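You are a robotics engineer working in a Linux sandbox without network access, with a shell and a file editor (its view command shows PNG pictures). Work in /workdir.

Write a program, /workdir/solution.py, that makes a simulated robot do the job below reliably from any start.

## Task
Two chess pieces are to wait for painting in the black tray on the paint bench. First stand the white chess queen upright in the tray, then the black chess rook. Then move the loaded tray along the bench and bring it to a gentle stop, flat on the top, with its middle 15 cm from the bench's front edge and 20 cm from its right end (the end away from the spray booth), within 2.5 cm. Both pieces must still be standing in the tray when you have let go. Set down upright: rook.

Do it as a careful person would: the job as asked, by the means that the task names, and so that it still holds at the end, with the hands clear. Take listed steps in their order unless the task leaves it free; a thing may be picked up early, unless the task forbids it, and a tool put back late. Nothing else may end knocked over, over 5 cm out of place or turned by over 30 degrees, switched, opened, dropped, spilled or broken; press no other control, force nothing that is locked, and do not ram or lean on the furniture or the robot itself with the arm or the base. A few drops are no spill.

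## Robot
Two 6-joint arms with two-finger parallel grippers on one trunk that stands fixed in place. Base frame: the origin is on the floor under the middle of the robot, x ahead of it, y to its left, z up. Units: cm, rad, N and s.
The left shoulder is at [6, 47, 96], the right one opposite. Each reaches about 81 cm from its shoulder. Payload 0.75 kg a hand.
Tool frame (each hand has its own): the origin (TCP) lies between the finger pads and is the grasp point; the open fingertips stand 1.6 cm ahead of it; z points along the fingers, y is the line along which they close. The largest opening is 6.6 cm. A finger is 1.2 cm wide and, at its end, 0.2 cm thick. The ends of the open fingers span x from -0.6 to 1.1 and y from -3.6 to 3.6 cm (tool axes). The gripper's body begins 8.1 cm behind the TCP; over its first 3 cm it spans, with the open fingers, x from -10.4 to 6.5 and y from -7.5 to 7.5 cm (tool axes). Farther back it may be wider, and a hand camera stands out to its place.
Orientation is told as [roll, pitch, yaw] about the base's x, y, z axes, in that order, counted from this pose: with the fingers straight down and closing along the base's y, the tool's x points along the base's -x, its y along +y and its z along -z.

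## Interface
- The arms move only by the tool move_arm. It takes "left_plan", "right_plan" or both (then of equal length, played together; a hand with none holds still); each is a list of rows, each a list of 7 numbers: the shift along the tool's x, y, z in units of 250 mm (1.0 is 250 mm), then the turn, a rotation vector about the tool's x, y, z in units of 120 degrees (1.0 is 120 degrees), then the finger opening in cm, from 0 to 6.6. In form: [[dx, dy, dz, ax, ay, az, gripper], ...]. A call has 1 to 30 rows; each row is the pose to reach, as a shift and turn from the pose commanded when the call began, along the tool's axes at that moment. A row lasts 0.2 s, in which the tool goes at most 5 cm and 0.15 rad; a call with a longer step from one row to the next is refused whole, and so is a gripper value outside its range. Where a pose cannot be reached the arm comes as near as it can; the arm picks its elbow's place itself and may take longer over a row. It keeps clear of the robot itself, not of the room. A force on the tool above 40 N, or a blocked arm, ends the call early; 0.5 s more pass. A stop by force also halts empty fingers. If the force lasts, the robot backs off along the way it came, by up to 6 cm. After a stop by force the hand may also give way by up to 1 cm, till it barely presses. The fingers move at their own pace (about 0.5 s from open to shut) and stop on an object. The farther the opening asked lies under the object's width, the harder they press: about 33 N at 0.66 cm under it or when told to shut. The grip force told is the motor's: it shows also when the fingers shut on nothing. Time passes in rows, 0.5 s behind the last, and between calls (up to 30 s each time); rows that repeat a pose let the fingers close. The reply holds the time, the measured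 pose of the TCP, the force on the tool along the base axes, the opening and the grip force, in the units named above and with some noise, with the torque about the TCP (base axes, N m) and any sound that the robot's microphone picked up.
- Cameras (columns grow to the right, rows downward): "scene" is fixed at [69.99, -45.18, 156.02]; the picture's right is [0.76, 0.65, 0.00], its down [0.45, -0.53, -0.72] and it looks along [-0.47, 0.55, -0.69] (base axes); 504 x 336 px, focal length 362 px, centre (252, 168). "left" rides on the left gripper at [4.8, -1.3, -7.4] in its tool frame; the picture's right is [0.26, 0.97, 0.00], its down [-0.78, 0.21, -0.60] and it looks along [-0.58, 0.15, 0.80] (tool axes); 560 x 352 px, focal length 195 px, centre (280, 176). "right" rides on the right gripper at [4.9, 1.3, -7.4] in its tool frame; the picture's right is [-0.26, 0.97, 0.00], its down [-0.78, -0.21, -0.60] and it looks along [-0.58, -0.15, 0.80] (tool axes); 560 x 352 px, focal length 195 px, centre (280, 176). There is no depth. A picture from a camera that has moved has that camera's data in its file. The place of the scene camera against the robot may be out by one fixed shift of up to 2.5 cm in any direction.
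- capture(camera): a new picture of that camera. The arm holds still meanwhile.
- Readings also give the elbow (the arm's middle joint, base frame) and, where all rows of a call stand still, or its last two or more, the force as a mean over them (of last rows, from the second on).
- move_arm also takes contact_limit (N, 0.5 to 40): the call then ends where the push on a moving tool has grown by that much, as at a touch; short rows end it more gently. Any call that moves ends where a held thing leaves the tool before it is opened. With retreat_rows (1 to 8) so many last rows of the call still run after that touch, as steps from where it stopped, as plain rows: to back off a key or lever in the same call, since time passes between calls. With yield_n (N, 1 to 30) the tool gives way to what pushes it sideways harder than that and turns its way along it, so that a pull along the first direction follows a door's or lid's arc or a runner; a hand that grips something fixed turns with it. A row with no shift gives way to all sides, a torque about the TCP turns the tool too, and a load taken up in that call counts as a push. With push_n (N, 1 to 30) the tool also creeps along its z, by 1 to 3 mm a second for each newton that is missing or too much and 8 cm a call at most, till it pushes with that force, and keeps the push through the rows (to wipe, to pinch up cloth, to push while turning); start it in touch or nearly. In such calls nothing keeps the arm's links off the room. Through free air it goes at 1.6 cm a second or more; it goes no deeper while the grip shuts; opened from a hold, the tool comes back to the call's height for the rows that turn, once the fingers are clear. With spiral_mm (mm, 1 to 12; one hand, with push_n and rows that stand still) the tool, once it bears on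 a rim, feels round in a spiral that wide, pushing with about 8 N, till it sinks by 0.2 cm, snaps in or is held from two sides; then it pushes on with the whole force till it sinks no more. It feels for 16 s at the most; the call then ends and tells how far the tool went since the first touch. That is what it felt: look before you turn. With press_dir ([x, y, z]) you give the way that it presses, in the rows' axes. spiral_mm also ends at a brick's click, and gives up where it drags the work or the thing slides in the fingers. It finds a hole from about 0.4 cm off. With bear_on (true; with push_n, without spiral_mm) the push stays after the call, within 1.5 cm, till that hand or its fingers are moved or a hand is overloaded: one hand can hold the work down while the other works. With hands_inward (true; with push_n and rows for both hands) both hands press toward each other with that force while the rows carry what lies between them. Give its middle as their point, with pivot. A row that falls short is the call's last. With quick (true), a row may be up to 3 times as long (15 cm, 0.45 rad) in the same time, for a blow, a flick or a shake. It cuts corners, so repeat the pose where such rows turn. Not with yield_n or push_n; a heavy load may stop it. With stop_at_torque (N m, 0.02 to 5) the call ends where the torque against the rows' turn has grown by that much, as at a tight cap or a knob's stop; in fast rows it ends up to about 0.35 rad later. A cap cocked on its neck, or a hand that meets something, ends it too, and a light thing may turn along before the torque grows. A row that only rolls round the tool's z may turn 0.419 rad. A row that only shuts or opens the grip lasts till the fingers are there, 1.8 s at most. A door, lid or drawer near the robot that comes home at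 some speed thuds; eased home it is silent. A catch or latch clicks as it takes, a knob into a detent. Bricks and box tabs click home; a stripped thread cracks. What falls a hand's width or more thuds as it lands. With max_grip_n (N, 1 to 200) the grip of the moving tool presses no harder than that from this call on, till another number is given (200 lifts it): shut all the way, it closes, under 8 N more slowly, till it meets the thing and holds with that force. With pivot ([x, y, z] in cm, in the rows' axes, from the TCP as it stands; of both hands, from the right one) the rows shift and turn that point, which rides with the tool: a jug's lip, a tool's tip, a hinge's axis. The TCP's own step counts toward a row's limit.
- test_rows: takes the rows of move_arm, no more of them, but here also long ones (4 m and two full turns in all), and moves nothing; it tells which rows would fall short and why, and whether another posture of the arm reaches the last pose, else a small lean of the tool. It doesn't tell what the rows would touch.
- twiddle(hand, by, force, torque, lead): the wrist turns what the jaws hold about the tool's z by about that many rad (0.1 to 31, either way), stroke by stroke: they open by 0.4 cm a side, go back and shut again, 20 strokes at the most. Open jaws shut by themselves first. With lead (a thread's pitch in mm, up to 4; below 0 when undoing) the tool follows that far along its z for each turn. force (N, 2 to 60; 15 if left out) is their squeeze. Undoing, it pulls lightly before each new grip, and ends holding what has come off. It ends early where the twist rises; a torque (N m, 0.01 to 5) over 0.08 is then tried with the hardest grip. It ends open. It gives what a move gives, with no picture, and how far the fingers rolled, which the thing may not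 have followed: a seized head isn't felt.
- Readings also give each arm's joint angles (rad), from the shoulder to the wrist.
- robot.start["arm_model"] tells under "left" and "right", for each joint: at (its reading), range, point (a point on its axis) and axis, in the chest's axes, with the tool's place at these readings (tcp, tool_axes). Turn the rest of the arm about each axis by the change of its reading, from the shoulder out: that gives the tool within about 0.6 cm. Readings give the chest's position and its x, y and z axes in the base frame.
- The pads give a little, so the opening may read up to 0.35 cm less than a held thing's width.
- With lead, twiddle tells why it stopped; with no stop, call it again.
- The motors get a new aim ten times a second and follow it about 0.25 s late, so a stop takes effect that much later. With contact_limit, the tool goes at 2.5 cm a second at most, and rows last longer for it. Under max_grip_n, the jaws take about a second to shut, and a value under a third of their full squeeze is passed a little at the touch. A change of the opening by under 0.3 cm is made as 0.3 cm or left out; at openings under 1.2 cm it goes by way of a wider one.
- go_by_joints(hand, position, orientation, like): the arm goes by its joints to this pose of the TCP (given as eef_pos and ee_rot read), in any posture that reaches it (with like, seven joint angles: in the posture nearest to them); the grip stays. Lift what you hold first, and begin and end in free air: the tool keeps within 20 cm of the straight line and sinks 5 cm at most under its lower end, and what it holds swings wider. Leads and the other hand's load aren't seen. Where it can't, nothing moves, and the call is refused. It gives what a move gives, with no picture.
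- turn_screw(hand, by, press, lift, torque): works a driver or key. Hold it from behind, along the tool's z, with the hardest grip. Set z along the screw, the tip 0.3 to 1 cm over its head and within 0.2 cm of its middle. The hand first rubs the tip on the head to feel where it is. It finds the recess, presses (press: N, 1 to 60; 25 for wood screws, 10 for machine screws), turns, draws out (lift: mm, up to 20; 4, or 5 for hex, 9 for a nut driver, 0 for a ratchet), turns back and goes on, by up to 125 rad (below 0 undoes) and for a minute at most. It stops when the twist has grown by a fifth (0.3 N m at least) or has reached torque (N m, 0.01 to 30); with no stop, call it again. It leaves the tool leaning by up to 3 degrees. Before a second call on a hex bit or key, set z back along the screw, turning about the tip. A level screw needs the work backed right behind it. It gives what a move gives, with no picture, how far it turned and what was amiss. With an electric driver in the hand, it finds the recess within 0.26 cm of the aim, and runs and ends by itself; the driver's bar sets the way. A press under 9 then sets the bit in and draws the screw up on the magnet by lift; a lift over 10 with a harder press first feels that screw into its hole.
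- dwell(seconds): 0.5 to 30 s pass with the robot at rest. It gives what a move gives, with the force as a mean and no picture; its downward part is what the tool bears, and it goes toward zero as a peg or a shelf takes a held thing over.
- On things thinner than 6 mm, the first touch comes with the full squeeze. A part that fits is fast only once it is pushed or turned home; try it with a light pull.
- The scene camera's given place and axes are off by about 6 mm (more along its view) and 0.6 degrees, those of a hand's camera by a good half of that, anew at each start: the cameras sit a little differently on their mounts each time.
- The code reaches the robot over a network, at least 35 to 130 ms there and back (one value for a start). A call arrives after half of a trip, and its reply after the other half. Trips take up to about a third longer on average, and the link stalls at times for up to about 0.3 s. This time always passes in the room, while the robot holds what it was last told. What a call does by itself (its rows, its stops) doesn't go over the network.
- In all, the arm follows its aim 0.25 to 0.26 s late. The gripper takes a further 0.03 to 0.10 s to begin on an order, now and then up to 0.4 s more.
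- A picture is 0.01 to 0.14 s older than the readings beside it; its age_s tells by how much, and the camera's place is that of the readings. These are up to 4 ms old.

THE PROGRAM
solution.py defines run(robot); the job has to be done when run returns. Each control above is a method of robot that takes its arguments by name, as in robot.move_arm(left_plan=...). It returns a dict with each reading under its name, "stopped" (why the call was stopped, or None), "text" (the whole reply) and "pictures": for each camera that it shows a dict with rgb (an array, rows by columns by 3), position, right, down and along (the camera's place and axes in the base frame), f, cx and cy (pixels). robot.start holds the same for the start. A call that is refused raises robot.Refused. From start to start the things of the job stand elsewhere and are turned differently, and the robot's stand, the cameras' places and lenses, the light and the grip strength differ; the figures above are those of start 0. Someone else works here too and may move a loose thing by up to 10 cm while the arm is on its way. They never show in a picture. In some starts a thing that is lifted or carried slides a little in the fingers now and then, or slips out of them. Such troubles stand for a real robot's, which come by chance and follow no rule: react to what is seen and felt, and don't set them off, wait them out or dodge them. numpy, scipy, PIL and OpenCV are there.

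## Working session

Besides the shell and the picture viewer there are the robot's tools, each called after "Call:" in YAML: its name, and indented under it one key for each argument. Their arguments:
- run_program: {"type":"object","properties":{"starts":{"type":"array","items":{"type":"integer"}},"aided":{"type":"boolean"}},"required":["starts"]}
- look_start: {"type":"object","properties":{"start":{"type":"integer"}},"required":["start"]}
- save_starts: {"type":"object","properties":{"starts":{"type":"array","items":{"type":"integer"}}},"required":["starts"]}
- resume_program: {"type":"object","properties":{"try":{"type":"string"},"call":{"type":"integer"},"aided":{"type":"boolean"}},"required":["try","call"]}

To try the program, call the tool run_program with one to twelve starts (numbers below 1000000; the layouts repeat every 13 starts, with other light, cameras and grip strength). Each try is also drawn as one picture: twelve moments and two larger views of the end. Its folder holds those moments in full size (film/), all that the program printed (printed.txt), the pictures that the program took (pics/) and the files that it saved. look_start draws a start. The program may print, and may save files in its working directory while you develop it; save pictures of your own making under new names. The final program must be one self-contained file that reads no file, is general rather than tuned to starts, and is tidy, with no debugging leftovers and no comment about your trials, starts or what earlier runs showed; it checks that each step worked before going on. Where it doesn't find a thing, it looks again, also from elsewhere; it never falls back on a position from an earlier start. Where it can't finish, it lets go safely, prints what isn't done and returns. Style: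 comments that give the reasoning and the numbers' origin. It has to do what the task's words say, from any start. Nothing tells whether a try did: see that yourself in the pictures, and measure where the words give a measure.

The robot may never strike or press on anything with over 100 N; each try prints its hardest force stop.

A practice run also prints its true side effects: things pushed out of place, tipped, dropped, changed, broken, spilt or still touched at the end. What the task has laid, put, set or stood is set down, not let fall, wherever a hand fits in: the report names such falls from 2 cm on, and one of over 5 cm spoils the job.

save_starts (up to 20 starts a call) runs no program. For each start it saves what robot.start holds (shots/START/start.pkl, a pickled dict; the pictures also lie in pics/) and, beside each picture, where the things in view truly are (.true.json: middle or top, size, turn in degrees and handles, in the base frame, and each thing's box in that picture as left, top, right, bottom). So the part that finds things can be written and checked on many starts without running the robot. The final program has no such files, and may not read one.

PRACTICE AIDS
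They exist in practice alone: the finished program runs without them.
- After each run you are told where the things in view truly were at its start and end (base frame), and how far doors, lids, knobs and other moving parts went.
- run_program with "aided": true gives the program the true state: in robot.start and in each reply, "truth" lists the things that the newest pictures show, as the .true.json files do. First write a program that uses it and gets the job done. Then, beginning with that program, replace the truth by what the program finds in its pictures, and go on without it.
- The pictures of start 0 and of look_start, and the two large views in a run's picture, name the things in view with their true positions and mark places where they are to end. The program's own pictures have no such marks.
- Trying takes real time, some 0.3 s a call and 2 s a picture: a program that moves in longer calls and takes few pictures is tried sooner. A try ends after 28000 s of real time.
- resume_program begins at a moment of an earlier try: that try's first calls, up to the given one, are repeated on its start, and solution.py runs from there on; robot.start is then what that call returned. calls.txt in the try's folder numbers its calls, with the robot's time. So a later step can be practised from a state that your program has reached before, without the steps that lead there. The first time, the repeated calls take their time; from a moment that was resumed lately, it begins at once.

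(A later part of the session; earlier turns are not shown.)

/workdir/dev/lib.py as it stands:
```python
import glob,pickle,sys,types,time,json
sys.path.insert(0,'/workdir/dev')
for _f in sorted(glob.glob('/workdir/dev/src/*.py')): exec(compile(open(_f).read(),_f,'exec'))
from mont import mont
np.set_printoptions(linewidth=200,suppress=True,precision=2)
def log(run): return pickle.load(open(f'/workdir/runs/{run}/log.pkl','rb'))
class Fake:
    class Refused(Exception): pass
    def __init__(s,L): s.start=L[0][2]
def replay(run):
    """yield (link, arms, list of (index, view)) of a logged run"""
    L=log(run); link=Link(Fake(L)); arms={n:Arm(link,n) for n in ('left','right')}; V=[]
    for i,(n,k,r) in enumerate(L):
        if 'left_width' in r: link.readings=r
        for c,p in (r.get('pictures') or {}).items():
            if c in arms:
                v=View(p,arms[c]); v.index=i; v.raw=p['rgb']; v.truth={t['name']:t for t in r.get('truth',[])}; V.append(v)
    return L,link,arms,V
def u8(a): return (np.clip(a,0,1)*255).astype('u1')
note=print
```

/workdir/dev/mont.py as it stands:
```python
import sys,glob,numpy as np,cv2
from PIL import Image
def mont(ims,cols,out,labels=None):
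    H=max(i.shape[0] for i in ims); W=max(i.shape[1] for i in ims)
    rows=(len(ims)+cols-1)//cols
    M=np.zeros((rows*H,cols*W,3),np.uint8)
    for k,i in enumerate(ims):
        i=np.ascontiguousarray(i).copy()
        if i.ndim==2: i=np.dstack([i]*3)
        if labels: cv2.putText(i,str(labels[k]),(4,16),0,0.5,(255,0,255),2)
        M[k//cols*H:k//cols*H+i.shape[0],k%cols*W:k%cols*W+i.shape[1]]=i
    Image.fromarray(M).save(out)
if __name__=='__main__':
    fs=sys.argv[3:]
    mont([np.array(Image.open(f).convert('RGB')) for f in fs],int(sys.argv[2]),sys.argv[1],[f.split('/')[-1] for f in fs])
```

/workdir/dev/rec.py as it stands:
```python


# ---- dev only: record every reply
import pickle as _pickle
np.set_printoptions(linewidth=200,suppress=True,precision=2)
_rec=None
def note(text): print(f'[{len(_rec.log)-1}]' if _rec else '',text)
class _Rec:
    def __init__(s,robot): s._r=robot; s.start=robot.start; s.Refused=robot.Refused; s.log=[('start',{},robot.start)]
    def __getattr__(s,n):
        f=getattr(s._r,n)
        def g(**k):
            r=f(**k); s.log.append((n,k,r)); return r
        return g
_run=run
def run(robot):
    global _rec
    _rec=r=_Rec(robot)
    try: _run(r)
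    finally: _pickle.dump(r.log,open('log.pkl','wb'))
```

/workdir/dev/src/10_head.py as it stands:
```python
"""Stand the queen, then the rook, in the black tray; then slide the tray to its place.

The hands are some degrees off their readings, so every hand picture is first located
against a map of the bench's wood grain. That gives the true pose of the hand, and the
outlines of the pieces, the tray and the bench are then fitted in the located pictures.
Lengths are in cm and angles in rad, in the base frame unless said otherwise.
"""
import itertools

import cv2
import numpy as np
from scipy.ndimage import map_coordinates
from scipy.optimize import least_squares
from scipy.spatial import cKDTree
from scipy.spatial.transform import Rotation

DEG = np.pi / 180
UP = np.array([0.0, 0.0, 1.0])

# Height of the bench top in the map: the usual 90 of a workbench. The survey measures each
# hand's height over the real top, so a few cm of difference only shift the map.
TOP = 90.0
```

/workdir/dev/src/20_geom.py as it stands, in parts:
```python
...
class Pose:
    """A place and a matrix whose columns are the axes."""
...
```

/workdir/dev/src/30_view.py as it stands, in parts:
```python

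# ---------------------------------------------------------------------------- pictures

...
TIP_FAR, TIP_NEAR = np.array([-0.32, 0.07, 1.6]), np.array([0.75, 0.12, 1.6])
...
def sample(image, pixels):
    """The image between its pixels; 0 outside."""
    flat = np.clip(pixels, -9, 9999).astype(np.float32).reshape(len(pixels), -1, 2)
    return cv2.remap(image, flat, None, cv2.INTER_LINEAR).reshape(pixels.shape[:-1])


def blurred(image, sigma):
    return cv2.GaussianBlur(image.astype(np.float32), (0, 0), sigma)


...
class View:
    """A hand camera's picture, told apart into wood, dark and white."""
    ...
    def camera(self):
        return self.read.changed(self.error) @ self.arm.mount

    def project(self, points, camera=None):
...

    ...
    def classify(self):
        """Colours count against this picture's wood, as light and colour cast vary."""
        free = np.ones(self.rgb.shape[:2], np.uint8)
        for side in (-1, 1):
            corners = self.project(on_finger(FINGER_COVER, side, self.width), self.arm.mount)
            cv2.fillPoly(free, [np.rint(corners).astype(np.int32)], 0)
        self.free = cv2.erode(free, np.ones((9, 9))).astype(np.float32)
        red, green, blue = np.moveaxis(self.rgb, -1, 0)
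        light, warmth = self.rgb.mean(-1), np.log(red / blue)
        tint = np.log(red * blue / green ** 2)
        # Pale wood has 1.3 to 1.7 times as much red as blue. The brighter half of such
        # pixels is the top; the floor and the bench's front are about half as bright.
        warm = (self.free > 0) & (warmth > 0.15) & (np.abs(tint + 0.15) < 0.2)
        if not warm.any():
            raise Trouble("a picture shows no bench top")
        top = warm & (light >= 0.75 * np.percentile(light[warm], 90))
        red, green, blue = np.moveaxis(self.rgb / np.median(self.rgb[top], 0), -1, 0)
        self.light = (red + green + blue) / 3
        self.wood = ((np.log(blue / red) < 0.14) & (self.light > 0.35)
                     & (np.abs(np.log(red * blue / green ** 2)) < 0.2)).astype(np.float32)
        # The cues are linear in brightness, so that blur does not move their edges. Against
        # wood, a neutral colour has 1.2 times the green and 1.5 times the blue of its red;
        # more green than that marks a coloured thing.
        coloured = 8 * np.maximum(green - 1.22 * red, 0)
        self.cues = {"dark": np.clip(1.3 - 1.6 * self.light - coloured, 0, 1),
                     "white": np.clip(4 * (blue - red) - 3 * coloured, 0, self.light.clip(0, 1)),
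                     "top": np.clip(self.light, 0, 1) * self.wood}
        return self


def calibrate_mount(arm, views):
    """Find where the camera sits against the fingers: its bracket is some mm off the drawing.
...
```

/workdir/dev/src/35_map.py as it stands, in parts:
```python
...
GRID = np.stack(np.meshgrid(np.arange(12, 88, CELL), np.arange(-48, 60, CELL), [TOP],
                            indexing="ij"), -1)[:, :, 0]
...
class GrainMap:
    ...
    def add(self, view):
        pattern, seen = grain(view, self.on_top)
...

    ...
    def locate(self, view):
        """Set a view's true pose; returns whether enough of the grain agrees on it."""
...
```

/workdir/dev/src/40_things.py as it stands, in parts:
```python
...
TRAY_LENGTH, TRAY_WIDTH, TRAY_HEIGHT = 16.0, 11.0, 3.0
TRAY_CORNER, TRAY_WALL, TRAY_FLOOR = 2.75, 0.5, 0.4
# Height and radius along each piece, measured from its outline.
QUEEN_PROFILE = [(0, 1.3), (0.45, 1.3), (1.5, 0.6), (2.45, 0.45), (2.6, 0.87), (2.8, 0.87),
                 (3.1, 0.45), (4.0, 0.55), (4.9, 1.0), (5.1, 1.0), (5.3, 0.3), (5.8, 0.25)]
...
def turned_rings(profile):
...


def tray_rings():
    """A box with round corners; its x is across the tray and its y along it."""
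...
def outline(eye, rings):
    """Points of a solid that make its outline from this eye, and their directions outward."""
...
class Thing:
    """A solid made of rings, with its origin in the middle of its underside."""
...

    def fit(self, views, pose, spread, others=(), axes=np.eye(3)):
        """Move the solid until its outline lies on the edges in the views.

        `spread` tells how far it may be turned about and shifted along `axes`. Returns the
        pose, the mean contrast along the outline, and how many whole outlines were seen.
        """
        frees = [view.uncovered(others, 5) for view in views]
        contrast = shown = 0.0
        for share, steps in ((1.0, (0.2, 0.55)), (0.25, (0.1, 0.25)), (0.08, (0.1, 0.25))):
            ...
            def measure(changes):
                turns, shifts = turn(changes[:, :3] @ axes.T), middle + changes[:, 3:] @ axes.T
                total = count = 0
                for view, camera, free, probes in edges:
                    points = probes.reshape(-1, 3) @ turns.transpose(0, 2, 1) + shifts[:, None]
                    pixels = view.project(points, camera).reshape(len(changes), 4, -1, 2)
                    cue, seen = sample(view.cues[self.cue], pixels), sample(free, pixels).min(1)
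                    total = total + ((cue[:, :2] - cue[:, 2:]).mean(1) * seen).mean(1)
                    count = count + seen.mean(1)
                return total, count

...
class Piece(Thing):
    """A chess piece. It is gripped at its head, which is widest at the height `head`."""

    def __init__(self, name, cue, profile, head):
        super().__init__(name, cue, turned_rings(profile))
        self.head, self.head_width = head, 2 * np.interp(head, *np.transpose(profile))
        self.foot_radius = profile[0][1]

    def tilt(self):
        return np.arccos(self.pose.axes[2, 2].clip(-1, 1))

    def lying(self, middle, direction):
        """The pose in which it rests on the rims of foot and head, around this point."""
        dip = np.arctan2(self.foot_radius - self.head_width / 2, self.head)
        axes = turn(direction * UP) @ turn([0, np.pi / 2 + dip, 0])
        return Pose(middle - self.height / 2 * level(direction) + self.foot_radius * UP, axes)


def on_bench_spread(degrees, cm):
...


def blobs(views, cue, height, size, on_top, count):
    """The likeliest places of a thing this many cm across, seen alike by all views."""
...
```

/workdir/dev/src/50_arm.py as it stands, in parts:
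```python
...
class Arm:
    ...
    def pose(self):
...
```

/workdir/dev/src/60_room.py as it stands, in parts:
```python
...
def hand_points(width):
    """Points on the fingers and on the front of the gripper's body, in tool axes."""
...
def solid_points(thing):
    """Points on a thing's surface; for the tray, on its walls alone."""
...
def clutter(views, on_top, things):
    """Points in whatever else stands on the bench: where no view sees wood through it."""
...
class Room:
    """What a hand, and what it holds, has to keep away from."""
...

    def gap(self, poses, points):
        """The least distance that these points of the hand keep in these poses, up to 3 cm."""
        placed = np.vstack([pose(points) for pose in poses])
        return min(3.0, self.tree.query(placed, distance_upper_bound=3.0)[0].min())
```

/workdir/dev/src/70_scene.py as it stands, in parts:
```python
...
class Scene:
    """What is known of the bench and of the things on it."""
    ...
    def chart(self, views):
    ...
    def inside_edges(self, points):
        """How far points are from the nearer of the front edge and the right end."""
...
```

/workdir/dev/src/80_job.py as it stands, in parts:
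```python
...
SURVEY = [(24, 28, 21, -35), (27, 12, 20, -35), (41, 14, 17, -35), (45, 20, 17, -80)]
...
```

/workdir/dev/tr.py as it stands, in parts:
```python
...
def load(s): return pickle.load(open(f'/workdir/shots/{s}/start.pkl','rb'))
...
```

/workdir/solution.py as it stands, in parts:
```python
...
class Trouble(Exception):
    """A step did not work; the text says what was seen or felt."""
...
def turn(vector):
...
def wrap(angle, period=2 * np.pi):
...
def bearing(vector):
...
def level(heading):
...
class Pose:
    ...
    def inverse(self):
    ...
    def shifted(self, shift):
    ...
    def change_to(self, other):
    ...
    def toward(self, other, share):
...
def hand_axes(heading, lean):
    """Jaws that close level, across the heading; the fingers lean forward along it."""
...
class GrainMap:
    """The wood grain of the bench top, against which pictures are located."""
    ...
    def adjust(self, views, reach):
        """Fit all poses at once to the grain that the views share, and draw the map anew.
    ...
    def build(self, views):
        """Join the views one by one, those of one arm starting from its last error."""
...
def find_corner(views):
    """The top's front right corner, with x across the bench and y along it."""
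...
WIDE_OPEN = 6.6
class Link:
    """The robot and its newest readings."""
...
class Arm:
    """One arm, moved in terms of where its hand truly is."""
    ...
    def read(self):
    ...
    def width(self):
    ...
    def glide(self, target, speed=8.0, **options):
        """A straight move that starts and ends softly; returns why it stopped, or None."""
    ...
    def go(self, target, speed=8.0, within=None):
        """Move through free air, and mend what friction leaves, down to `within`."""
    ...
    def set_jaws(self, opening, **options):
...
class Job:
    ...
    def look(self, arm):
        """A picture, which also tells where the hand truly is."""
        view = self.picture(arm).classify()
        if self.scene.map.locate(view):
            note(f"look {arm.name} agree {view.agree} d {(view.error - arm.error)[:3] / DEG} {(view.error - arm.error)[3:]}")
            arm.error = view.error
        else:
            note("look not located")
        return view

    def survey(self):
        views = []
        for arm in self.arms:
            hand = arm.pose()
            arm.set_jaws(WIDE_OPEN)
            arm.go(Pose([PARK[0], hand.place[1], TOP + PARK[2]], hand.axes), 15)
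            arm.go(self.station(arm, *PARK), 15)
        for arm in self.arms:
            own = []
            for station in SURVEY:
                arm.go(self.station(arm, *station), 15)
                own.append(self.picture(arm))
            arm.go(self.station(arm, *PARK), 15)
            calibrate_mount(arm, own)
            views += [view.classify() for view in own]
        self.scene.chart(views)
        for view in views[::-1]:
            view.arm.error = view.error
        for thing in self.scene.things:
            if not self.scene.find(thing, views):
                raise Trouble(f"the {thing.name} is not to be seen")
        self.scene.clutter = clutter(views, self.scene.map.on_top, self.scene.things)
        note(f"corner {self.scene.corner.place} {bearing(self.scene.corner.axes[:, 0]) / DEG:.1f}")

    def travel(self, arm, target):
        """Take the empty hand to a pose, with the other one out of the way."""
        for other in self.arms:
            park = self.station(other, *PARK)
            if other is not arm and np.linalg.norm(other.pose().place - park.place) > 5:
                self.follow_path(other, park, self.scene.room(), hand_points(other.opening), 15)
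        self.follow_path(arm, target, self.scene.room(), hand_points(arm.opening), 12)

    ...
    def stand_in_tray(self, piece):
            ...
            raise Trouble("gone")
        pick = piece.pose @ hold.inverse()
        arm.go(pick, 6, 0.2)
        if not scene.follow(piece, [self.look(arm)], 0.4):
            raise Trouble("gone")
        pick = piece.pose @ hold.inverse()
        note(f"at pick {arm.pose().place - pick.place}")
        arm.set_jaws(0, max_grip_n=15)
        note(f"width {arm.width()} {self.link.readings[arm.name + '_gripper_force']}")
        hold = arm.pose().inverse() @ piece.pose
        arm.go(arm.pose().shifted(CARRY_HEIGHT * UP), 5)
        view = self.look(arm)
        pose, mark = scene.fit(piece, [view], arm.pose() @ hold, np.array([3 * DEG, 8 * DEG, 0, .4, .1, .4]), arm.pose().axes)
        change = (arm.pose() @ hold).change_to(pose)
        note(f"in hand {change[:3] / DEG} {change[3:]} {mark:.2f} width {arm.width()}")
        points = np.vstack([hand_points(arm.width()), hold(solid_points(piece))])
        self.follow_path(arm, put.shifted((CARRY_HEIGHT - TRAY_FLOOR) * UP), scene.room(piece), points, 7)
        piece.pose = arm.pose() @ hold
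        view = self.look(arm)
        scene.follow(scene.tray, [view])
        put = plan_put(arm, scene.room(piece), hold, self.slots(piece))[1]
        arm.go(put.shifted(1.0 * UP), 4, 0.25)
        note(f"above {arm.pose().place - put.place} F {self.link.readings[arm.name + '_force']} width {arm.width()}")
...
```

View /workdir/dev/m1.png

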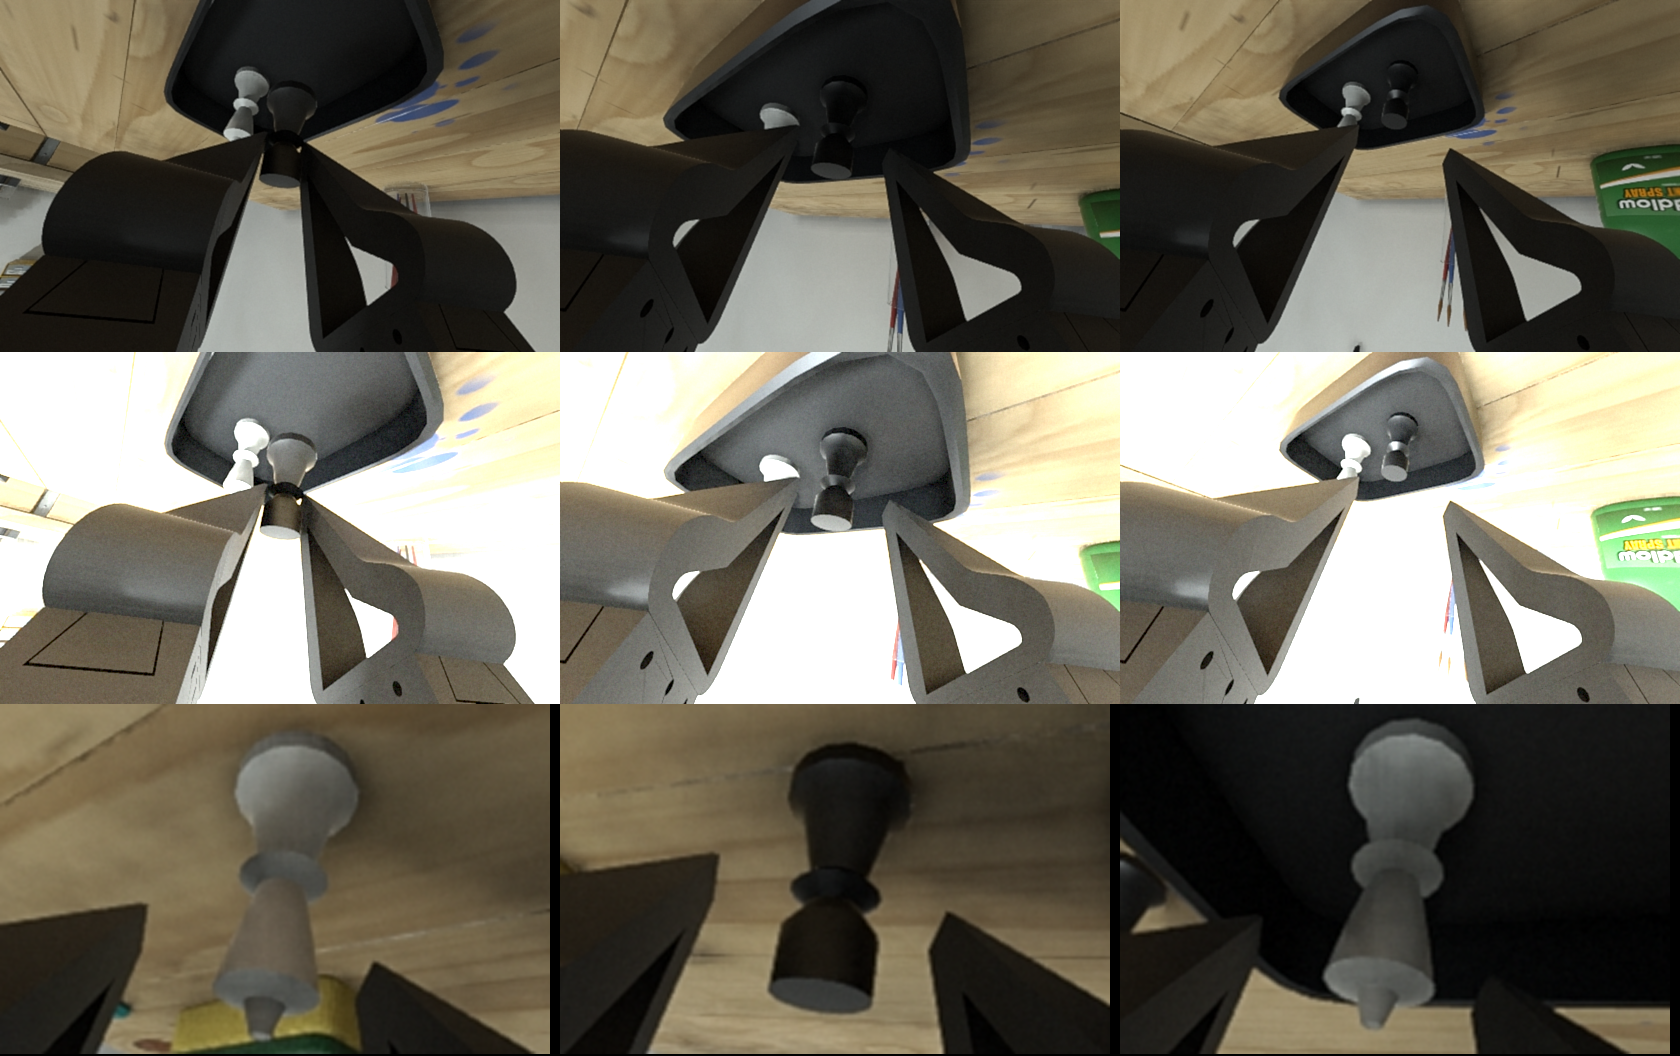

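```bash
cd /workdir/dev; cat >> lib.py <<'EOF'
def restore(run,upto=10**9):
    """survey + locate every later view; cached"""
    import os
    L,link,arms,V=replay(run); V=[v for v in V if 0<v.index<=upto]; S=V[:2*len(SURVEY)]
    for a in arms.values(): calibrate_mount(a,[v for v in S if v.arm is a])
    for v in V: v.classify()
    sc=Scene(); f=f'/tmp/rest_{run}.pkl'
    if os.path.exists(f):
        E,sc.corner=pickle.load(open(f,'rb')); sc.corner=Pose(*sc.corner); sc.map.on_top=sc.inside_edges(GRID)>0.75
        for v,e in zip(V,E): v.error=e
        for v in S: sc.map.add(v)
    else:
        sc.chart(S); last={v.arm:v.error for v in S[::-1]}
        for v in V[len(S):]:
            v.error=last[v.arm]; sc.map.locate(v); last[v.arm]=v.error
        pickle.dump(([v.error for v in V],(sc.corner.place,sc.corner.axes)),open(f,'wb'))
    return L,sc,{v.index:v for v in V},S
def draw(v,th,pose,o=None,col=(255,0,255),z=1):
    o=cv2.resize(v.raw,None,fx=z,fy=z,interpolation=cv2.INTER_CUBIC) if o is None else o
    p,n=outline(v.camera().place,pose(th.rings))
    for q in v.project(p):
        if np.abs(q).max()<2000: cv2.circle(o,tuple(np.rint((q+.5)*z-.5).astype(int)),0 if z==1 else 1,col,-1)
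    return o
EOF
cat > b6.py <<'EOF'
from lib import *
from scipy.optimize import minimize
L,sc,V,S=restore('008_start10')
Q=np.array([(0,1.25),(.35,1.25),(.8,.85),(2.6,.45),(2.8,.8),(3.05,.45),(5.0,.9),(5.1,.3),(5.8,.18)])
R=np.array([(0,1.25),(.35,1.25),(.8,.85),(2.6,.45),(2.8,.8),(3.05,.45),(3.55,.85),(4.6,.85)])
def edges(v,rings,rng):
    cam=v.camera(); p,n=outline(cam.place,rings); o=np.arange(-rng,rng+1e-6,.01)
    px=v.project(p[:,None]+n[:,None]*o[:,None]); c=np.stack([sample(np.ascontiguousarray(v.rgb[...,k]),px) for k in range(3)],-1)
    g=np.linalg.norm(c[:,8:]-c[:,:-8],axis=-1); j=g.argmax(1); ok=(g.max(1)>5)&(j>0)&(j<g.shape[1]-1)&(sample(v.free,px).min(1)>.5)
    return p[ok],n[ok],(p+n*o[j+4][:,None])[ok]
ims=[]
for name,P,obs in (('Q',Q,[((45.1,-3.55,90),[27,31]),((50.2,13.5,90.4),[42,44,47])]),('R',R,[((52.45,3.2,90),[27,31,47,51])])):
    X=np.array([o[0] for o in obs]); n=len(P)
    for rng in (.35,.3,.25,.2,.15,.15,.12,.12):
        A=[];b=[]
        for k,(x,ids) in enumerate(obs):
            for i in ids:
                p,nn,e=edges(V[i],turned_rings(P)+X[k],rng); loc=p-X[k]; rad=loc*[1,1,0]/np.linalg.norm(loc[:,:2],axis=1)[:,None]
                W=np.stack([np.interp(loc[:,2],P[:,0],np.eye(n)[j]) for j in range(n)],1)
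                J=np.zeros((len(p),2*n+2*len(obs))); J[:,:n]=W*nn[:,2:]; J[:,n:2*n]=W*(nn*rad).sum(1)[:,None]; J[:,2*n+2*k:2*n+2*k+2]=nn[:,:2]
                A.append(J); b.append(((e-p)*nn).sum(1))
        A=np.vstack(A); b=np.concatenate(b); w=1/np.sqrt(1+(b/(rng/3))**2); reg=np.r_[100,[.6]*(n-2),100,[.3]*n,[.1]*2*len(obs)]
        d=np.linalg.lstsq(np.vstack([A*w[:,None],np.diag(reg)]),np.r_[b*w,0*reg],rcond=None)[0]
        P=P+d[:2*n].reshape(2,n).T; P[:,0]=np.maximum.accumulate(P[:,0]-np.arange(n)*.02)+np.arange(n)*.02; P[0,0]=0; X[:,:2]+=d[2*n:].reshape(-1,2)
    print(name,P.round(2).tolist(),X,np.median(abs(b)))
    th=Thing(name,'',turned_rings(P))
    for k,(x,ids) in enumerate(obs):
        for i in ids[-2:]:
            o=draw(V[i],th,Pose(X[k]),z=3); c=(V[i].project(X[k]+3*UP)*3).astype(int); o=np.pad(o,((300,300),(300,300),(0,0))); ims.append(o[c[1]+50:c[1]+550,c[0]+160:c[0]+440])
mont(ims,6,'m1.png')
EOF
python b6.py
```

```text
Q [[0.0, 1.04], [0.36, 1.31], [1.13, 0.65], [2.55, 0.87], [2.57, 0.89], [3.02, 0.61], [4.96, 1.02], [5.25, 0.46], [5.8, 0.18]] [[45.16 -3.53 90.  ]
 [50.12 13.5  90.4 ]] 0.019999999999998387
R [[0.0, 1.2], [0.3, 1.31], [0.73, 0.88], [2.44, 0.49], [2.52, 0.85], [2.83, 0.51], [3.45, 0.92], [4.6, 0.93]] [[52.38  3.21 90.  ]] 0.01999999999999854
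```

View /workdir/dev/m1.png

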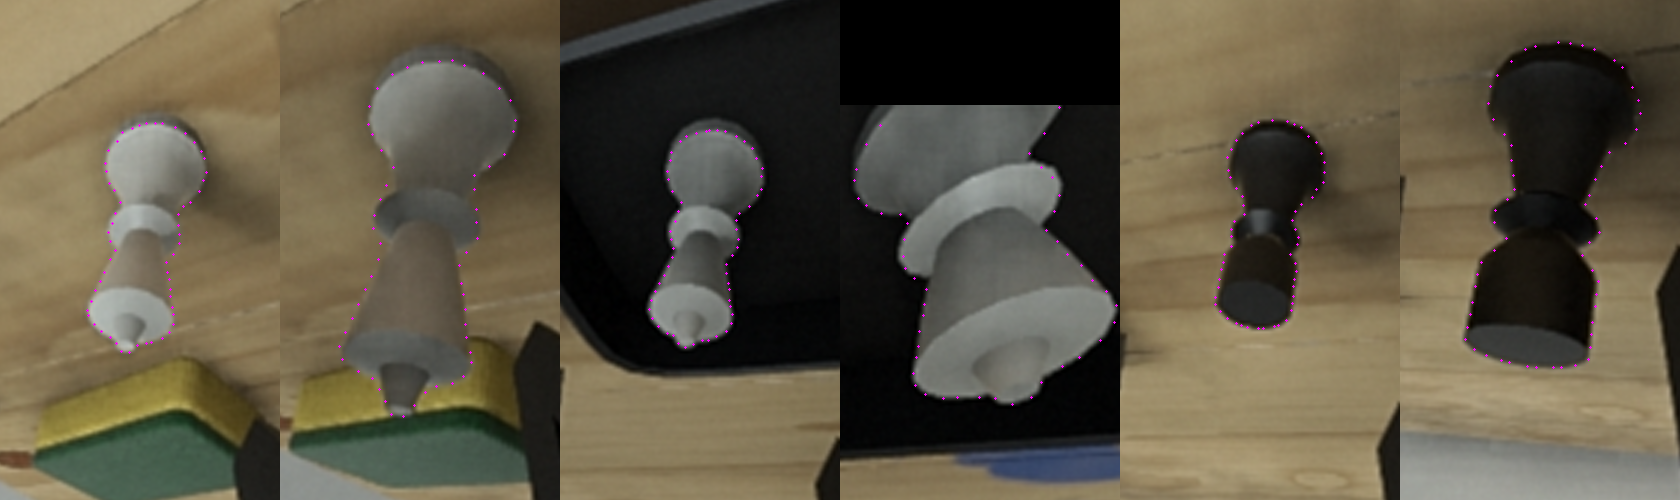

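```bash
cd /workdir/dev; python - <<'EOF'
s=open('src/40_things.py').read()
a=s.index("QUEEN_PROFILE ="); b=s.index("ROUND =")
s=s[:a]+'''QUEEN_PROFILE = [(0, 1.3), (0.33, 1.3), (0.8, 0.86), (2.5, 0.5), (2.6, 0.87), (2.9, 0.52),
                 (5.0, 1.0), (5.2, 0.42), (5.8, 0.18)]
ROOK_PROFILE = [(0, 1.3), (0.3, 1.3), (0.75, 0.88), (2.42, 0.5), (2.52, 0.85), (2.8, 0.52),
                (3.45, 0.92), (4.6, 0.92)]
'''+s[b:]
s=s.replace("def fit(self, views, pose, spread, others=(), axes=np.eye(3)):","def fit(self, views, cue, pose, spread, others, axes):")
s=s.replace('''                    cue, seen = sample(view.cues[self.cue], pixels), sample(free, pixels).min(1)
                    total = total + ((cue[:, :2] - cue[:, 2:]).mean(1) * seen).mean(1)
''','''                    values, seen = sample(view.cues[cue], pixels), sample(free, pixels).min(1)
                    fall = (values[:, :2] - values[:, 2:]).mean(1)
                    if cue == "shade":
                        # Black on black is darker here and brighter there, but not by chance
                        # the same way over five points in a row.
                        fall = np.abs(uniform_filter1d(fall.clip(-1, 1), 5, mode="wrap"))
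                    total = total + (fall * seen).mean(1)
''')
s=s.replace('''    """A chess piece. It is gripped at its head, which is widest at the height `head`."""''','''    """A chess piece; `head` is the height of the middle of its head, where it is gripped."""''')
s=s.replace('''        self.head, self.head_width = head, 2 * np.interp(head, *np.transpose(profile))
        self.foot_radius = profile[0][1]
''','''        self.head, self.foot_radius = head, profile[0][1]
''')
s=s.replace('''        dip = np.arctan2(self.foot_radius - self.head_width / 2, self.head)
        axes = turn(direction * UP) @ turn([0, np.pi / 2 + dip, 0])
''','''        axes = turn(direction * UP) @ turn([0, 95 * DEG, 0])    # the head is the thinner end
''')
open('src/40_things.py','w').write(s)
s=open('src/10_head.py').read()
s=s.replace("from scipy.ndimage import map_coordinates","from scipy.ndimage import uniform_filter1d")
open('src/10_head.py','w').write(s)
s=open('src/30_view.py').read()
a=s.index('        self.cues = {'); b=s.index("        return self\n",a)
s=s[:a]+'''        pale = 5 * (blue - red) / np.maximum(self.light, 0.5) - 3 * coloured
        self.cues = {"dark": np.clip(1.3 - 1.6 * self.light - coloured, 0, 1),
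                     "white": pale.clip(0, 1) * np.clip(3 * self.light - 0.6, 0, 1),
                     "shade": np.log(blurred(self.light, 0.7) + 0.02) / 0.2,
                     "top": np.clip(self.light, 0, 1) * self.wood}
'''+s[b:]
open('src/30_view.py','w').write(s)
s=open('src/60_room.py').read()
a=s.index("    def gap(self")
s=s[:a]+'''    def gaps(self, poses, points):
        """The least distance that these points of the hand keep in each pose, up to 3 cm."""
        placed = np.array([pose(points) for pose in poses])
        return self.tree.query(placed, distance_upper_bound=3.0)[0].min(1).clip(0, 3)
'''
open('src/60_room.py','w').write(s)
EOF
cat > src/70_scene.py <<'EOF'


# ------------------------------------------------------------------------------- the scene

# Along a true outline the cue falls by 0.6 to 0.9; along stains and shadows by under 0.3.
GOOD_CONTRAST = 0.45
GOAL = np.array([15.0, 20.0, 0.0])    # from the front edge and the right end, as the task says
SLOT = 2.6    # the pieces stand this far from the tray's middle: 2.6 cm apart, 3.6 from the walls


class Scene:
    """What is known of the bench and of the things on it."""

    def __init__(self):
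        self.map = GrainMap()
        self.tray = Thing("tray", "dark", tray_rings())
        self.queen = Piece("queen", "white", QUEEN_PROFILE, 4.5)
        self.rook = Piece("rook", "dark", ROOK_PROFILE, 4.0)
        self.things = [self.tray, self.queen, self.rook]
        self.corner, self.clutter = None, None

    def chart(self, views):
        self.map.build(views)
        self.corner = find_corner(views)
        self.map.on_top = self.inside_edges(GRID) > 0.75
        self.map.adjust(views, 3)
        self.corner = find_corner(views)

    def inside_edges(self, points):
        """How far points are from the nearer of the front edge and the right end."""
        return self.corner.inverse()(points)[..., :2].min(-1)

    def inside_tray(self, point):
        """How far a point is inside the tray's walls; below 0 outside them."""
        across, along = np.abs(self.tray.pose.inverse()(point)[:2])
        return min(TRAY_WIDTH / 2 - across, TRAY_LENGTH / 2 - along) - TRAY_WALL

    def floor_under(self, point):
        return np.array([point[0], point[1], TOP + TRAY_FLOOR * (self.inside_tray(point) > 0)])

    def stands_in_tray(self, piece):
        """Upright, with a finger's width between its foot and the walls."""
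        return piece.tilt() < 10 * DEG and self.inside_tray(piece.pose.place) > 2.5

    def tray_miss(self):
        return (self.corner(GOAL) - self.tray.pose.place) * [1, 1, 0]

    def others(self, *but):
        return [thing for thing in self.things if thing not in but and thing.pose is not None]

    def room(self, *but):
        return Room(self.clutter, self.others(*but))

    def slots(self, piece):
        """Places in the tray that leave the fingers room beside the other piece."""
        other = self.rook if piece is self.queen else self.queen
        shares = [(0, -1), (0, 1), (0.5, -1.4), (-0.5, -1.4), (0.5, 1.4), (-0.5, 1.4)]
        places = [self.tray.pose([SLOT * x, SLOT * y, TRAY_FLOOR]) for x, y in shares]
        return [p for p in places if np.linalg.norm(p - other.pose(UP)) > 4.2][:2]

    def free_places(self, piece, badness, count=4):
        """The best places on the bare bench, 4 cm from all else and 6 cm from its edges."""
        places = GRID[::8, ::8].reshape(-1, 3)
        places = places[self.inside_edges(places) > 6]
        gaps = self.room(piece).tree.query(places + UP, distance_upper_bound=9)[0]
        places = [p for p in places[gaps > 5.3] if self.inside_tray(p) < 0]
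        return sorted(places, key=badness)[:count]

    def fit(self, thing, views, pose, spread, axes=np.eye(3)):
        """An outline fit: the pose, its mark, and how much of the outline was in sight."""
        cue, hiding = thing.cue, self.others(thing) if thing.cue == "dark" else []
        if thing is self.rook and self.inside_tray(pose(2 * UP)) > 0:
            cue, hiding = "shade", self.others(thing, self.tray)
        pose, contrast, shown = thing.fit(views, cue, pose, spread, hiding, axes)
        return pose, contrast * min(1, shown / 0.25), shown

    def follow(self, thing, views, cm=0.6):
        """Measure a thing anew near its last place: True if there, None if out of sight."""
        upright = thing is not self.tray and thing.tilt() < 10 * DEG
        pose, mark, shown = self.fit(thing, views, thing.pose,
                                     on_bench_spread(0 if upright else 4, cm))
        note(f"follow {thing.name} {(pose.place - thing.pose.place)[:2]} {mark:.2f} shown {shown:.2f}")
        if mark > GOOD_CONTRAST:
            thing.pose = pose
            return True
        return False if shown > 0.4 else None

    def find_tray(self, views):
        places = blobs(views, "dark", 2.0, 12.0, self.map.on_top, 2)
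        fits = [self.fit(self.tray, views, Pose(p, turn(angle * DEG * UP)), on_bench_spread(25, 2))
                for p in places for angle in (-60, 0, 60)]
        pose, mark, _ = max(fits, key=lambda fit: fit[1])
        return Pose(pose.place, turn(wrap(bearing(pose.axes[:, 0]), np.pi) * UP)), mark

    def find_piece(self, piece, views):
        places = [self.floor_under(p) for p in blobs(views, piece.cue, 1.2, 3.0, self.map.on_top, 4)]
        fits = [self.fit(piece, views, Pose(p), on_bench_spread(0, 1.2)) for p in places]
        return max(fits, key=lambda fit: fit[1])[:2]

    def find(self, thing, views):
        """Search the whole top; returns whether the thing was found."""
        pose, mark = self.find_tray(views) if thing is self.tray else self.find_piece(thing, views)
        note(f"find {thing.name} {pose.place} {mark:.2f}")
        if mark > GOOD_CONTRAST:
            thing.pose = pose
        return mark > GOOD_CONTRAST
EOF
cat > src/75_plan.py <<'EOF'


# -------------------------------------------------------------------------------- planning

PAD = np.array([0.22, 0.0, 0.0])    # the middle of the pads, in tool axes
LOOK_BACK = 7.0       # the hand comes and goes along its fingers, from this far back
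PIECE_OPENING = 4.6   # 1.3 cm to spare on each side of a head, and slim enough between pieces
WALL_OPENING = 2.8
CARRY_HEIGHT = TRAY_HEIGHT + 1.2
LEAST_GAP = 0.6
LEANS = np.arange(5, 60, 10) * DEG


def backed(hand, distance=LOOK_BACK):
    return hand.shifted(-distance * hand.axes[:, 2])


def lean_of(hand):
    return np.arctan2(-hand.axes[2, 0], -hand.axes[2, 2])


def cheapest(options):
    """The rest of the option whose first entry is least, after that cost."""
    return min(options, key=lambda option: option[0], default=(np.inf, None))


def cost_of(arm, room, hand, width, lift=CARRY_HEIGHT):
    """How awkward it is to work in this pose and to come and go; infinite if it can't be done."""
    poses = [hand, backed(hand, LOOK_BACK / 2), backed(hand), hand.shifted(lift * UP)]
    strain = max(arm.strain(pose) for pose in poses)
    if strain > 1:
        return np.inf
    points = hand_points(width)
    gap = room.gaps(poses, points).min()
    if gap < LEAST_GAP or hand(points[points[:, 2] < -4])[:, 2].min() < TOP + 1:
        return np.inf
    # At 25 degrees of lean the camera sees a piece from the side, and the body is still high.
    return strain ** 2 + (3 - gap) ** 2 / 3 + (lean_of(hand) / DEG - 25) ** 2 / 900


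def grips(piece, lean):
    """Poses of a hand with this lean that have the piece's head between the pads."""
    head = piece.pose(piece.head * UP)
    for heading in np.arange(24) * 15 * DEG:
        axes = hand_axes(heading, lean)
        yield Pose(head - axes @ PAD, axes)


def plan_put(arm, room, hold, places):
    """The cost and the hand's pose for standing the held piece at one of the places."""
    hands = [(0.3 * rank, Pose(place, turn(spin * 15 * DEG * UP)) @ hold.inverse())
             for rank, place in enumerate(places) for spin in range(24)]
    return cheapest((extra + cost_of(arm, room, hand, PIECE_OPENING), hand) for extra, hand in hands)


def plan_move(arms, room, piece, places):
    """The cost, and the easiest arm and grip with which to stand a piece at one of the places."""
    plans = []
    for arm, lean in itertools.product(arms, LEANS):
        cost, pick = cheapest((cost_of(arm, room, hand, PIECE_OPENING), hand)
                              for hand in grips(piece, lean))
        if cost < np.inf:
            cost += plan_put(arm, room, pick.inverse() @ piece.pose, places)[0]
            plans.append((cost, (arm, pick)))
    return cheapest(plans)


def plan_slide(arms, scene, way):
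    """The cost, and the easiest arm and pinch on the middle of a wall to slide the tray so."""
    tray, plans = scene.tray.pose, []
    with_pieces, without = scene.room(scene.tray), scene.room(*scene.things)
    for arm, quarter, side, lean in itertools.product(arms, range(4), (-1, 1), LEANS[:-1]):
        axes = hand_axes(quarter * np.pi / 2, lean)
        wall = side * axes[:, 1] * (np.array([TRAY_WIDTH, TRAY_LENGTH, 0]) - TRAY_WALL) / 2
        # The tips go 1.7 cm down the wall, which leaves 0.9 cm over the tray's floor.
        tips = wall + (TRAY_HEIGHT - 1.7 + 0.5 * np.sin(lean)) * UP
        pinch = tray @ Pose(tips - axes @ (TIP_NEAR + TIP_FAR) / 2, axes)
        cost = (cost_of(arm, with_pieces, pinch, WALL_OPENING, 0)
                + cost_of(arm, without, pinch.shifted(way), WALL_OPENING, 0))
        # Off the line of the tray's middle, the drag would twist the wall in the pads.
        lever = abs(np.cross(tray.axes @ wall, way)[2]) / np.linalg.norm(way)
        plans.append((cost + lever / 8, (arm, pinch)))
    return cheapest(plans)


def plan_path(arm, room, end, points, lifts, allowed=lambda place: True):
    """Waypoints to a pose: the straight way, or a higher one, or one round a corner."""
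    start, plans = arm.pose(), []
    aside = np.cross(UP, level(bearing(end.place - start.place)))
    for lift, swerve in itertools.product(lifts, (0, -4, 4, -8, 8, -13, 13)):
        way = [start, start.shifted(lift * UP),
               start.toward(end, 0.5).shifted(lift * UP + swerve * aside),
               end.shifted(lift * UP), end]
        poses = [a.toward(b, share) for a, b in zip(way, way[1:])
                 for share in np.arange(0, 1, 1 / np.linalg.norm(b.place - a.place).clip(1))]
        if swerve == lift == 0 or (allowed(way[2]) and max(map(arm.strain, poses[1:])) < np.inf):
            # Each cm of the way counts by how near it comes to anything.
            cost = np.sum((3 - room.gaps(poses, points)) ** 4) / 20 + 0.7 * lift + 0.1 * abs(swerve)
            plans.append((cost, list(itertools.compress(way[1:], [lift, swerve, lift, True]))))
    return cheapest(plans)[1]
EOF
cat > src/80_job.py <<'EOF'


# --------------------------------------------------------------------------------- the job

# Where the left hand takes its first pictures (x, y, height over the top, heading in degrees);
# the right hand mirrors them. They overlap, and the last two look out over the bench's edges.
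SURVEY = [(24, 28, 21, -35), (27, 12, 20, -35), (41, 14, 17, -35), (45, 20, 17, -80)]
PARK = (22, 36, 20, -35)
GRIP_FORCE = 20.0


class Job:
    def __init__(self, robot):
        self.robot, self.link = robot, Link(robot)
        self.arms = [Arm(self.link, name) for name in ("left", "right")]
        self.scene = Scene()

    # Looking

    @staticmethod
    def station(arm, x, y, height, heading):
        return Pose([x, arm.side * y, TOP + height], hand_axes(arm.side * heading * DEG, 10 * DEG))

    def picture(self, arm):
        return View(self.robot.capture(camera=arm.name)["pictures"][arm.name], arm)

    def look(self, arm):
        """A picture, which also tells where the hand truly is."""
        view = self.picture(arm).classify()
        if self.scene.map.locate(view):
            if view.agree < 25 or np.linalg.norm((view.error - arm.error)[3:]) > 0.5: note(f"look {arm.name} agree {view.agree} d {(view.error - arm.error)[:3] / DEG} {(view.error - arm.error)[3:]}")
            arm.error = view.error
        else:
            note("look not located")
        return view

    def survey(self):
        views = []
        for arm in self.arms:
            hand = arm.pose()
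            arm.set_jaws(WIDE_OPEN)
            arm.go(Pose([PARK[0], hand.place[1], TOP + PARK[2]], hand.axes), 15)
            arm.go(self.station(arm, *PARK), 15)
        for arm in self.arms:
            own = []
            for station in SURVEY:
                arm.go(self.station(arm, *station), 15)
                own.append(self.picture(arm))
            arm.go(self.station(arm, *PARK), 15)
            calibrate_mount(arm, own)
            views += [view.classify() for view in own]
        self.scene.chart(views)
        for view in views[::-1]:
            view.arm.error = view.error
        for thing in self.scene.things:
            if not self.scene.find(thing, views):
                raise Trouble(f"the {thing.name} is not to be seen")
        self.scene.clutter = clutter(views, self.scene.map.on_top, self.scene.things)
        note(f"corner {self.scene.corner.place} {bearing(self.scene.corner.axes[:, 0]) / DEG:.1f}")

    def look_around(self):
        views = []
        for arm in self.arms:
            for station in SURVEY:
                self.travel(arm, self.station(arm, *station))
                arm.set_jaws(WIDE_OPEN)
                views.append(self.look(arm))
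        for thing in self.scene.things:
            if not self.scene.follow(thing, views) and not self.scene.find(thing, views):
                raise Trouble(f"the {thing.name} is not to be seen")
        self.scene.clutter = clutter(views, self.scene.map.on_top, self.scene.things)

    def expect(self, thing, view, cm=0.6):
        if not self.scene.follow(thing, [view], cm):
            raise Trouble(f"the {thing.name} is not where it was")

    # Moving

    def travel(self, arm, target):
        """Take the empty hand to a pose, with the other one out of the way."""
        other = self.arms[arm is self.arms[0]]
        for mover, end in ((other, self.station(other, *PARK)), (arm, target)):
            if mover is arm or np.linalg.norm(other.pose().place - end.place) > 5:
                for pose in plan_path(mover, self.scene.room(), end, hand_points(mover.opening),
                                      (0, 2, 4, 7)):
                    mover.go(pose, 12)

    def touch_down(self, arm, hand):
        """Lower the hand to where what it holds should touch, and on until it is held up."""
        target = hand.shifted(-0.5 * UP)
        for _ in range(3):
            stopped = arm.glide(target, 1.5, contact_limit=30)
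            short = arm.pose().place[2] - target.place[2]
            note(f"touch {arm.pose().place - hand.place} short {short:.2f} F {self.link.readings[arm.name + '_force']} w {arm.width()} {stopped}")
            if stopped or short > 0.25:
                return
            target = target.shifted(-0.4 * UP)

    def move_piece(self, piece, arm, pick, places_now):
        scene = self.scene
        note(f"plan {piece.name} {arm.name} lean {lean_of(pick) / DEG:.0f} head {bearing(pick.axes[:, 1]) / DEG - 90:.0f} strain {arm.strain(pick):.2f}")
        hold = pick.inverse() @ piece.pose
        self.travel(arm, backed(pick))
        arm.set_jaws(PIECE_OPENING)
        self.expect(piece, self.look(arm))
        arm.go(piece.pose @ hold.inverse(), 6, 0.25)
        self.expect(piece, self.look(arm), 0.3)
        note(f"at pick {arm.pose().place - (piece.pose @ hold.inverse()).place} F {self.link.readings[arm.name + '_force']}")
        hold = arm.pose().inverse() @ piece.pose
        hold.place[1] -= hold(piece.head * UP)[1]
        arm.set_jaws(0, max_grip_n=GRIP_FORCE)
        if not 1.2 < arm.width() < 2.4:
            raise Trouble(f"the jaws shut to {arm.width()} cm on the {piece.name}")
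        arm.go(arm.pose().shifted(CARRY_HEIGHT * UP), 5, 0.3)
        view = self.look(arm)
        pose, mark, _ = scene.fit(piece, [view], arm.pose() @ hold, np.array([3 * DEG, 8 * DEG, 0, .4, .1, .4]), arm.pose().axes)
        change = (arm.pose() @ hold).change_to(pose)
        note(f"in hand {change[:3] / DEG} {change[3:]} {mark:.2f} width {arm.width()}")
        room = scene.room(piece)
        put = plan_put(arm, room, hold, places_now())[1]
        above = put.shifted((TOP + CARRY_HEIGHT - put(hold.place)[2]) * UP)
        points = np.vstack([hand_points(arm.width()), hold(solid_points(piece))])
        for pose in plan_path(arm, room, above, points, (0, 2.5),
                              lambda hand: scene.inside_edges(hand.place) > 5):
            arm.go(pose, 7)
        view = self.look(arm)
        piece.pose = arm.pose() @ hold
        if scene.follow(scene.tray, [view]) is False:
            raise Trouble("the tray has gone")
        put = min((Pose(place, (put @ hold).axes) @ hold.inverse() for place in places_now()),
                  key=lambda hand: np.linalg.norm(hand.place - put.place))
        arm.go(put.shifted(1.3 * UP), 4)
        note(f"above {arm.pose().place - put.place} F {self.link.readings[arm.name + '_force']} w {arm.width()} strain {arm.strain(put):.2f}")
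        self.touch_down(arm, put)
        piece.pose = Pose(scene.floor_under(arm.pose()(hold.place)))
        arm.set_jaws(PIECE_OPENING)
        arm.go(backed(arm.pose()), 6)
        self.expect(piece, self.look(arm))

    def bring(self, piece):
        """One move of the piece toward standing in the tray."""
        scene, room = self.scene, self.scene.room(piece)
        cost, plan = plan_move(self.arms, room, piece, scene.slots(piece))
        note(f"direct cost {cost:.2f}")
        if cost < np.inf:
            return self.move_piece(piece, *plan, lambda: scene.slots(piece))
        places = scene.free_places(piece, lambda place: max(
            np.linalg.norm(place - arm.shoulder) for arm in self.arms))
        cost, plan = plan_move(self.arms, room, piece, places)
        note(f"relay cost {cost:.2f} {places[0]}")
        if cost == np.inf:
            raise Trouble(f"no hand can get at the {piece.name}")
        self.move_piece(piece, *plan, lambda: places)

    def slide_tray(self):
        scene, tray = self.scene, self.scene.tray
        for share in (1, 0.75, 0.5, 0.25):
            way = scene.tray_miss() * share
            cost, (arm, pinch) = plan_slide(self.arms, scene, way)
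            if cost < np.inf:
                break
        else:
            raise Trouble("no hand can get at the tray")
        note(f"slide {arm.name} share {share} cost {cost:.2f} lean {lean_of(pinch) / DEG:.0f} head {bearing(pinch.axes[:, 1]) / DEG - 90:.0f} at {pinch.place - tray.pose.place}")
        end, hold = tray.pose.shifted(way), pinch.inverse() @ tray.pose
        self.travel(arm, backed(pinch))
        arm.set_jaws(WALL_OPENING)
        self.expect(tray, self.look(arm))
        arm.go(tray.pose @ hold.inverse(), 5, 0.25)
        self.expect(tray, self.look(arm), 0.3)
        note(f"at pinch {arm.pose().place - (tray.pose @ hold.inverse()).place}")
        arm.set_jaws(0, max_grip_n=GRIP_FORCE)
        note(f"width {arm.width()}")
        if not 0.15 < arm.width() < 1.1:
            raise Trouble(f"the jaws shut to {arm.width()} cm on the tray's wall")
        hold = arm.pose().inverse() @ tray.pose
        riders = {thing: arm.pose().inverse() @ thing.pose for thing in scene.things}
        points = np.vstack([hand_points(arm.width()), hold(solid_points(tray))])
        for pose in plan_path(arm, scene.room(*scene.things), end @ hold.inverse(), points, (0,),
                              lambda hand: scene.inside_edges(hand(points)).min() > 0):
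            arm.go(pose, 4)
        view = self.look(arm)
        for thing, place in riders.items():
            thing.pose = arm.pose() @ place
        note(f"slid {arm.pose().place - (end @ hold.inverse()).place} F {self.link.readings[arm.name + '_force']} w {arm.width()}")
        scene.follow(tray, [view])
        self.touch_down(arm, end @ hold.inverse())
        for thing, place in riders.items():
            pose = arm.pose() @ place
            thing.pose = Pose(scene.floor_under(pose.place) if thing is not tray else pose.place * [1, 1, 0] + TOP * UP, turn(bearing(pose.axes[:, 0]) * UP))
        arm.set_jaws(WALL_OPENING)
        arm.go(backed(arm.pose()), 5)
        view = self.look(arm)
        for thing in scene.things:
            scene.follow(thing, [view])

    def work(self):
        scene = self.scene
        for _ in range(8):
            try:
                if not scene.stands_in_tray(scene.queen):
                    self.bring(scene.queen)
                elif not scene.stands_in_tray(scene.rook):
                    self.bring(scene.rook)
                elif np.linalg.norm(scene.tray_miss()) > 1.0:
                    self.slide_tray()
                else:
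                    break
            except Trouble as trouble:
                note(f"TROUBLE {trouble}")
                for arm in self.arms:
                    self.look(arm)
                    arm.set_jaws(PIECE_OPENING)
                    if arm.pose().place[2] < TOP + 12:
                        arm.go(backed(arm.pose()), 5)
                        self.look(arm)
                self.look_around()


def run(robot):
    job = Job(robot)
    job.survey()
    job.work()
    for arm in job.arms:
        job.travel(arm, job.station(arm, *PARK))
EOF
cat src/*.py rec.py > ../solution.py; python -c "import ast;ast.parse(open('../solution.py').read())"
```

```text
(no output)
```

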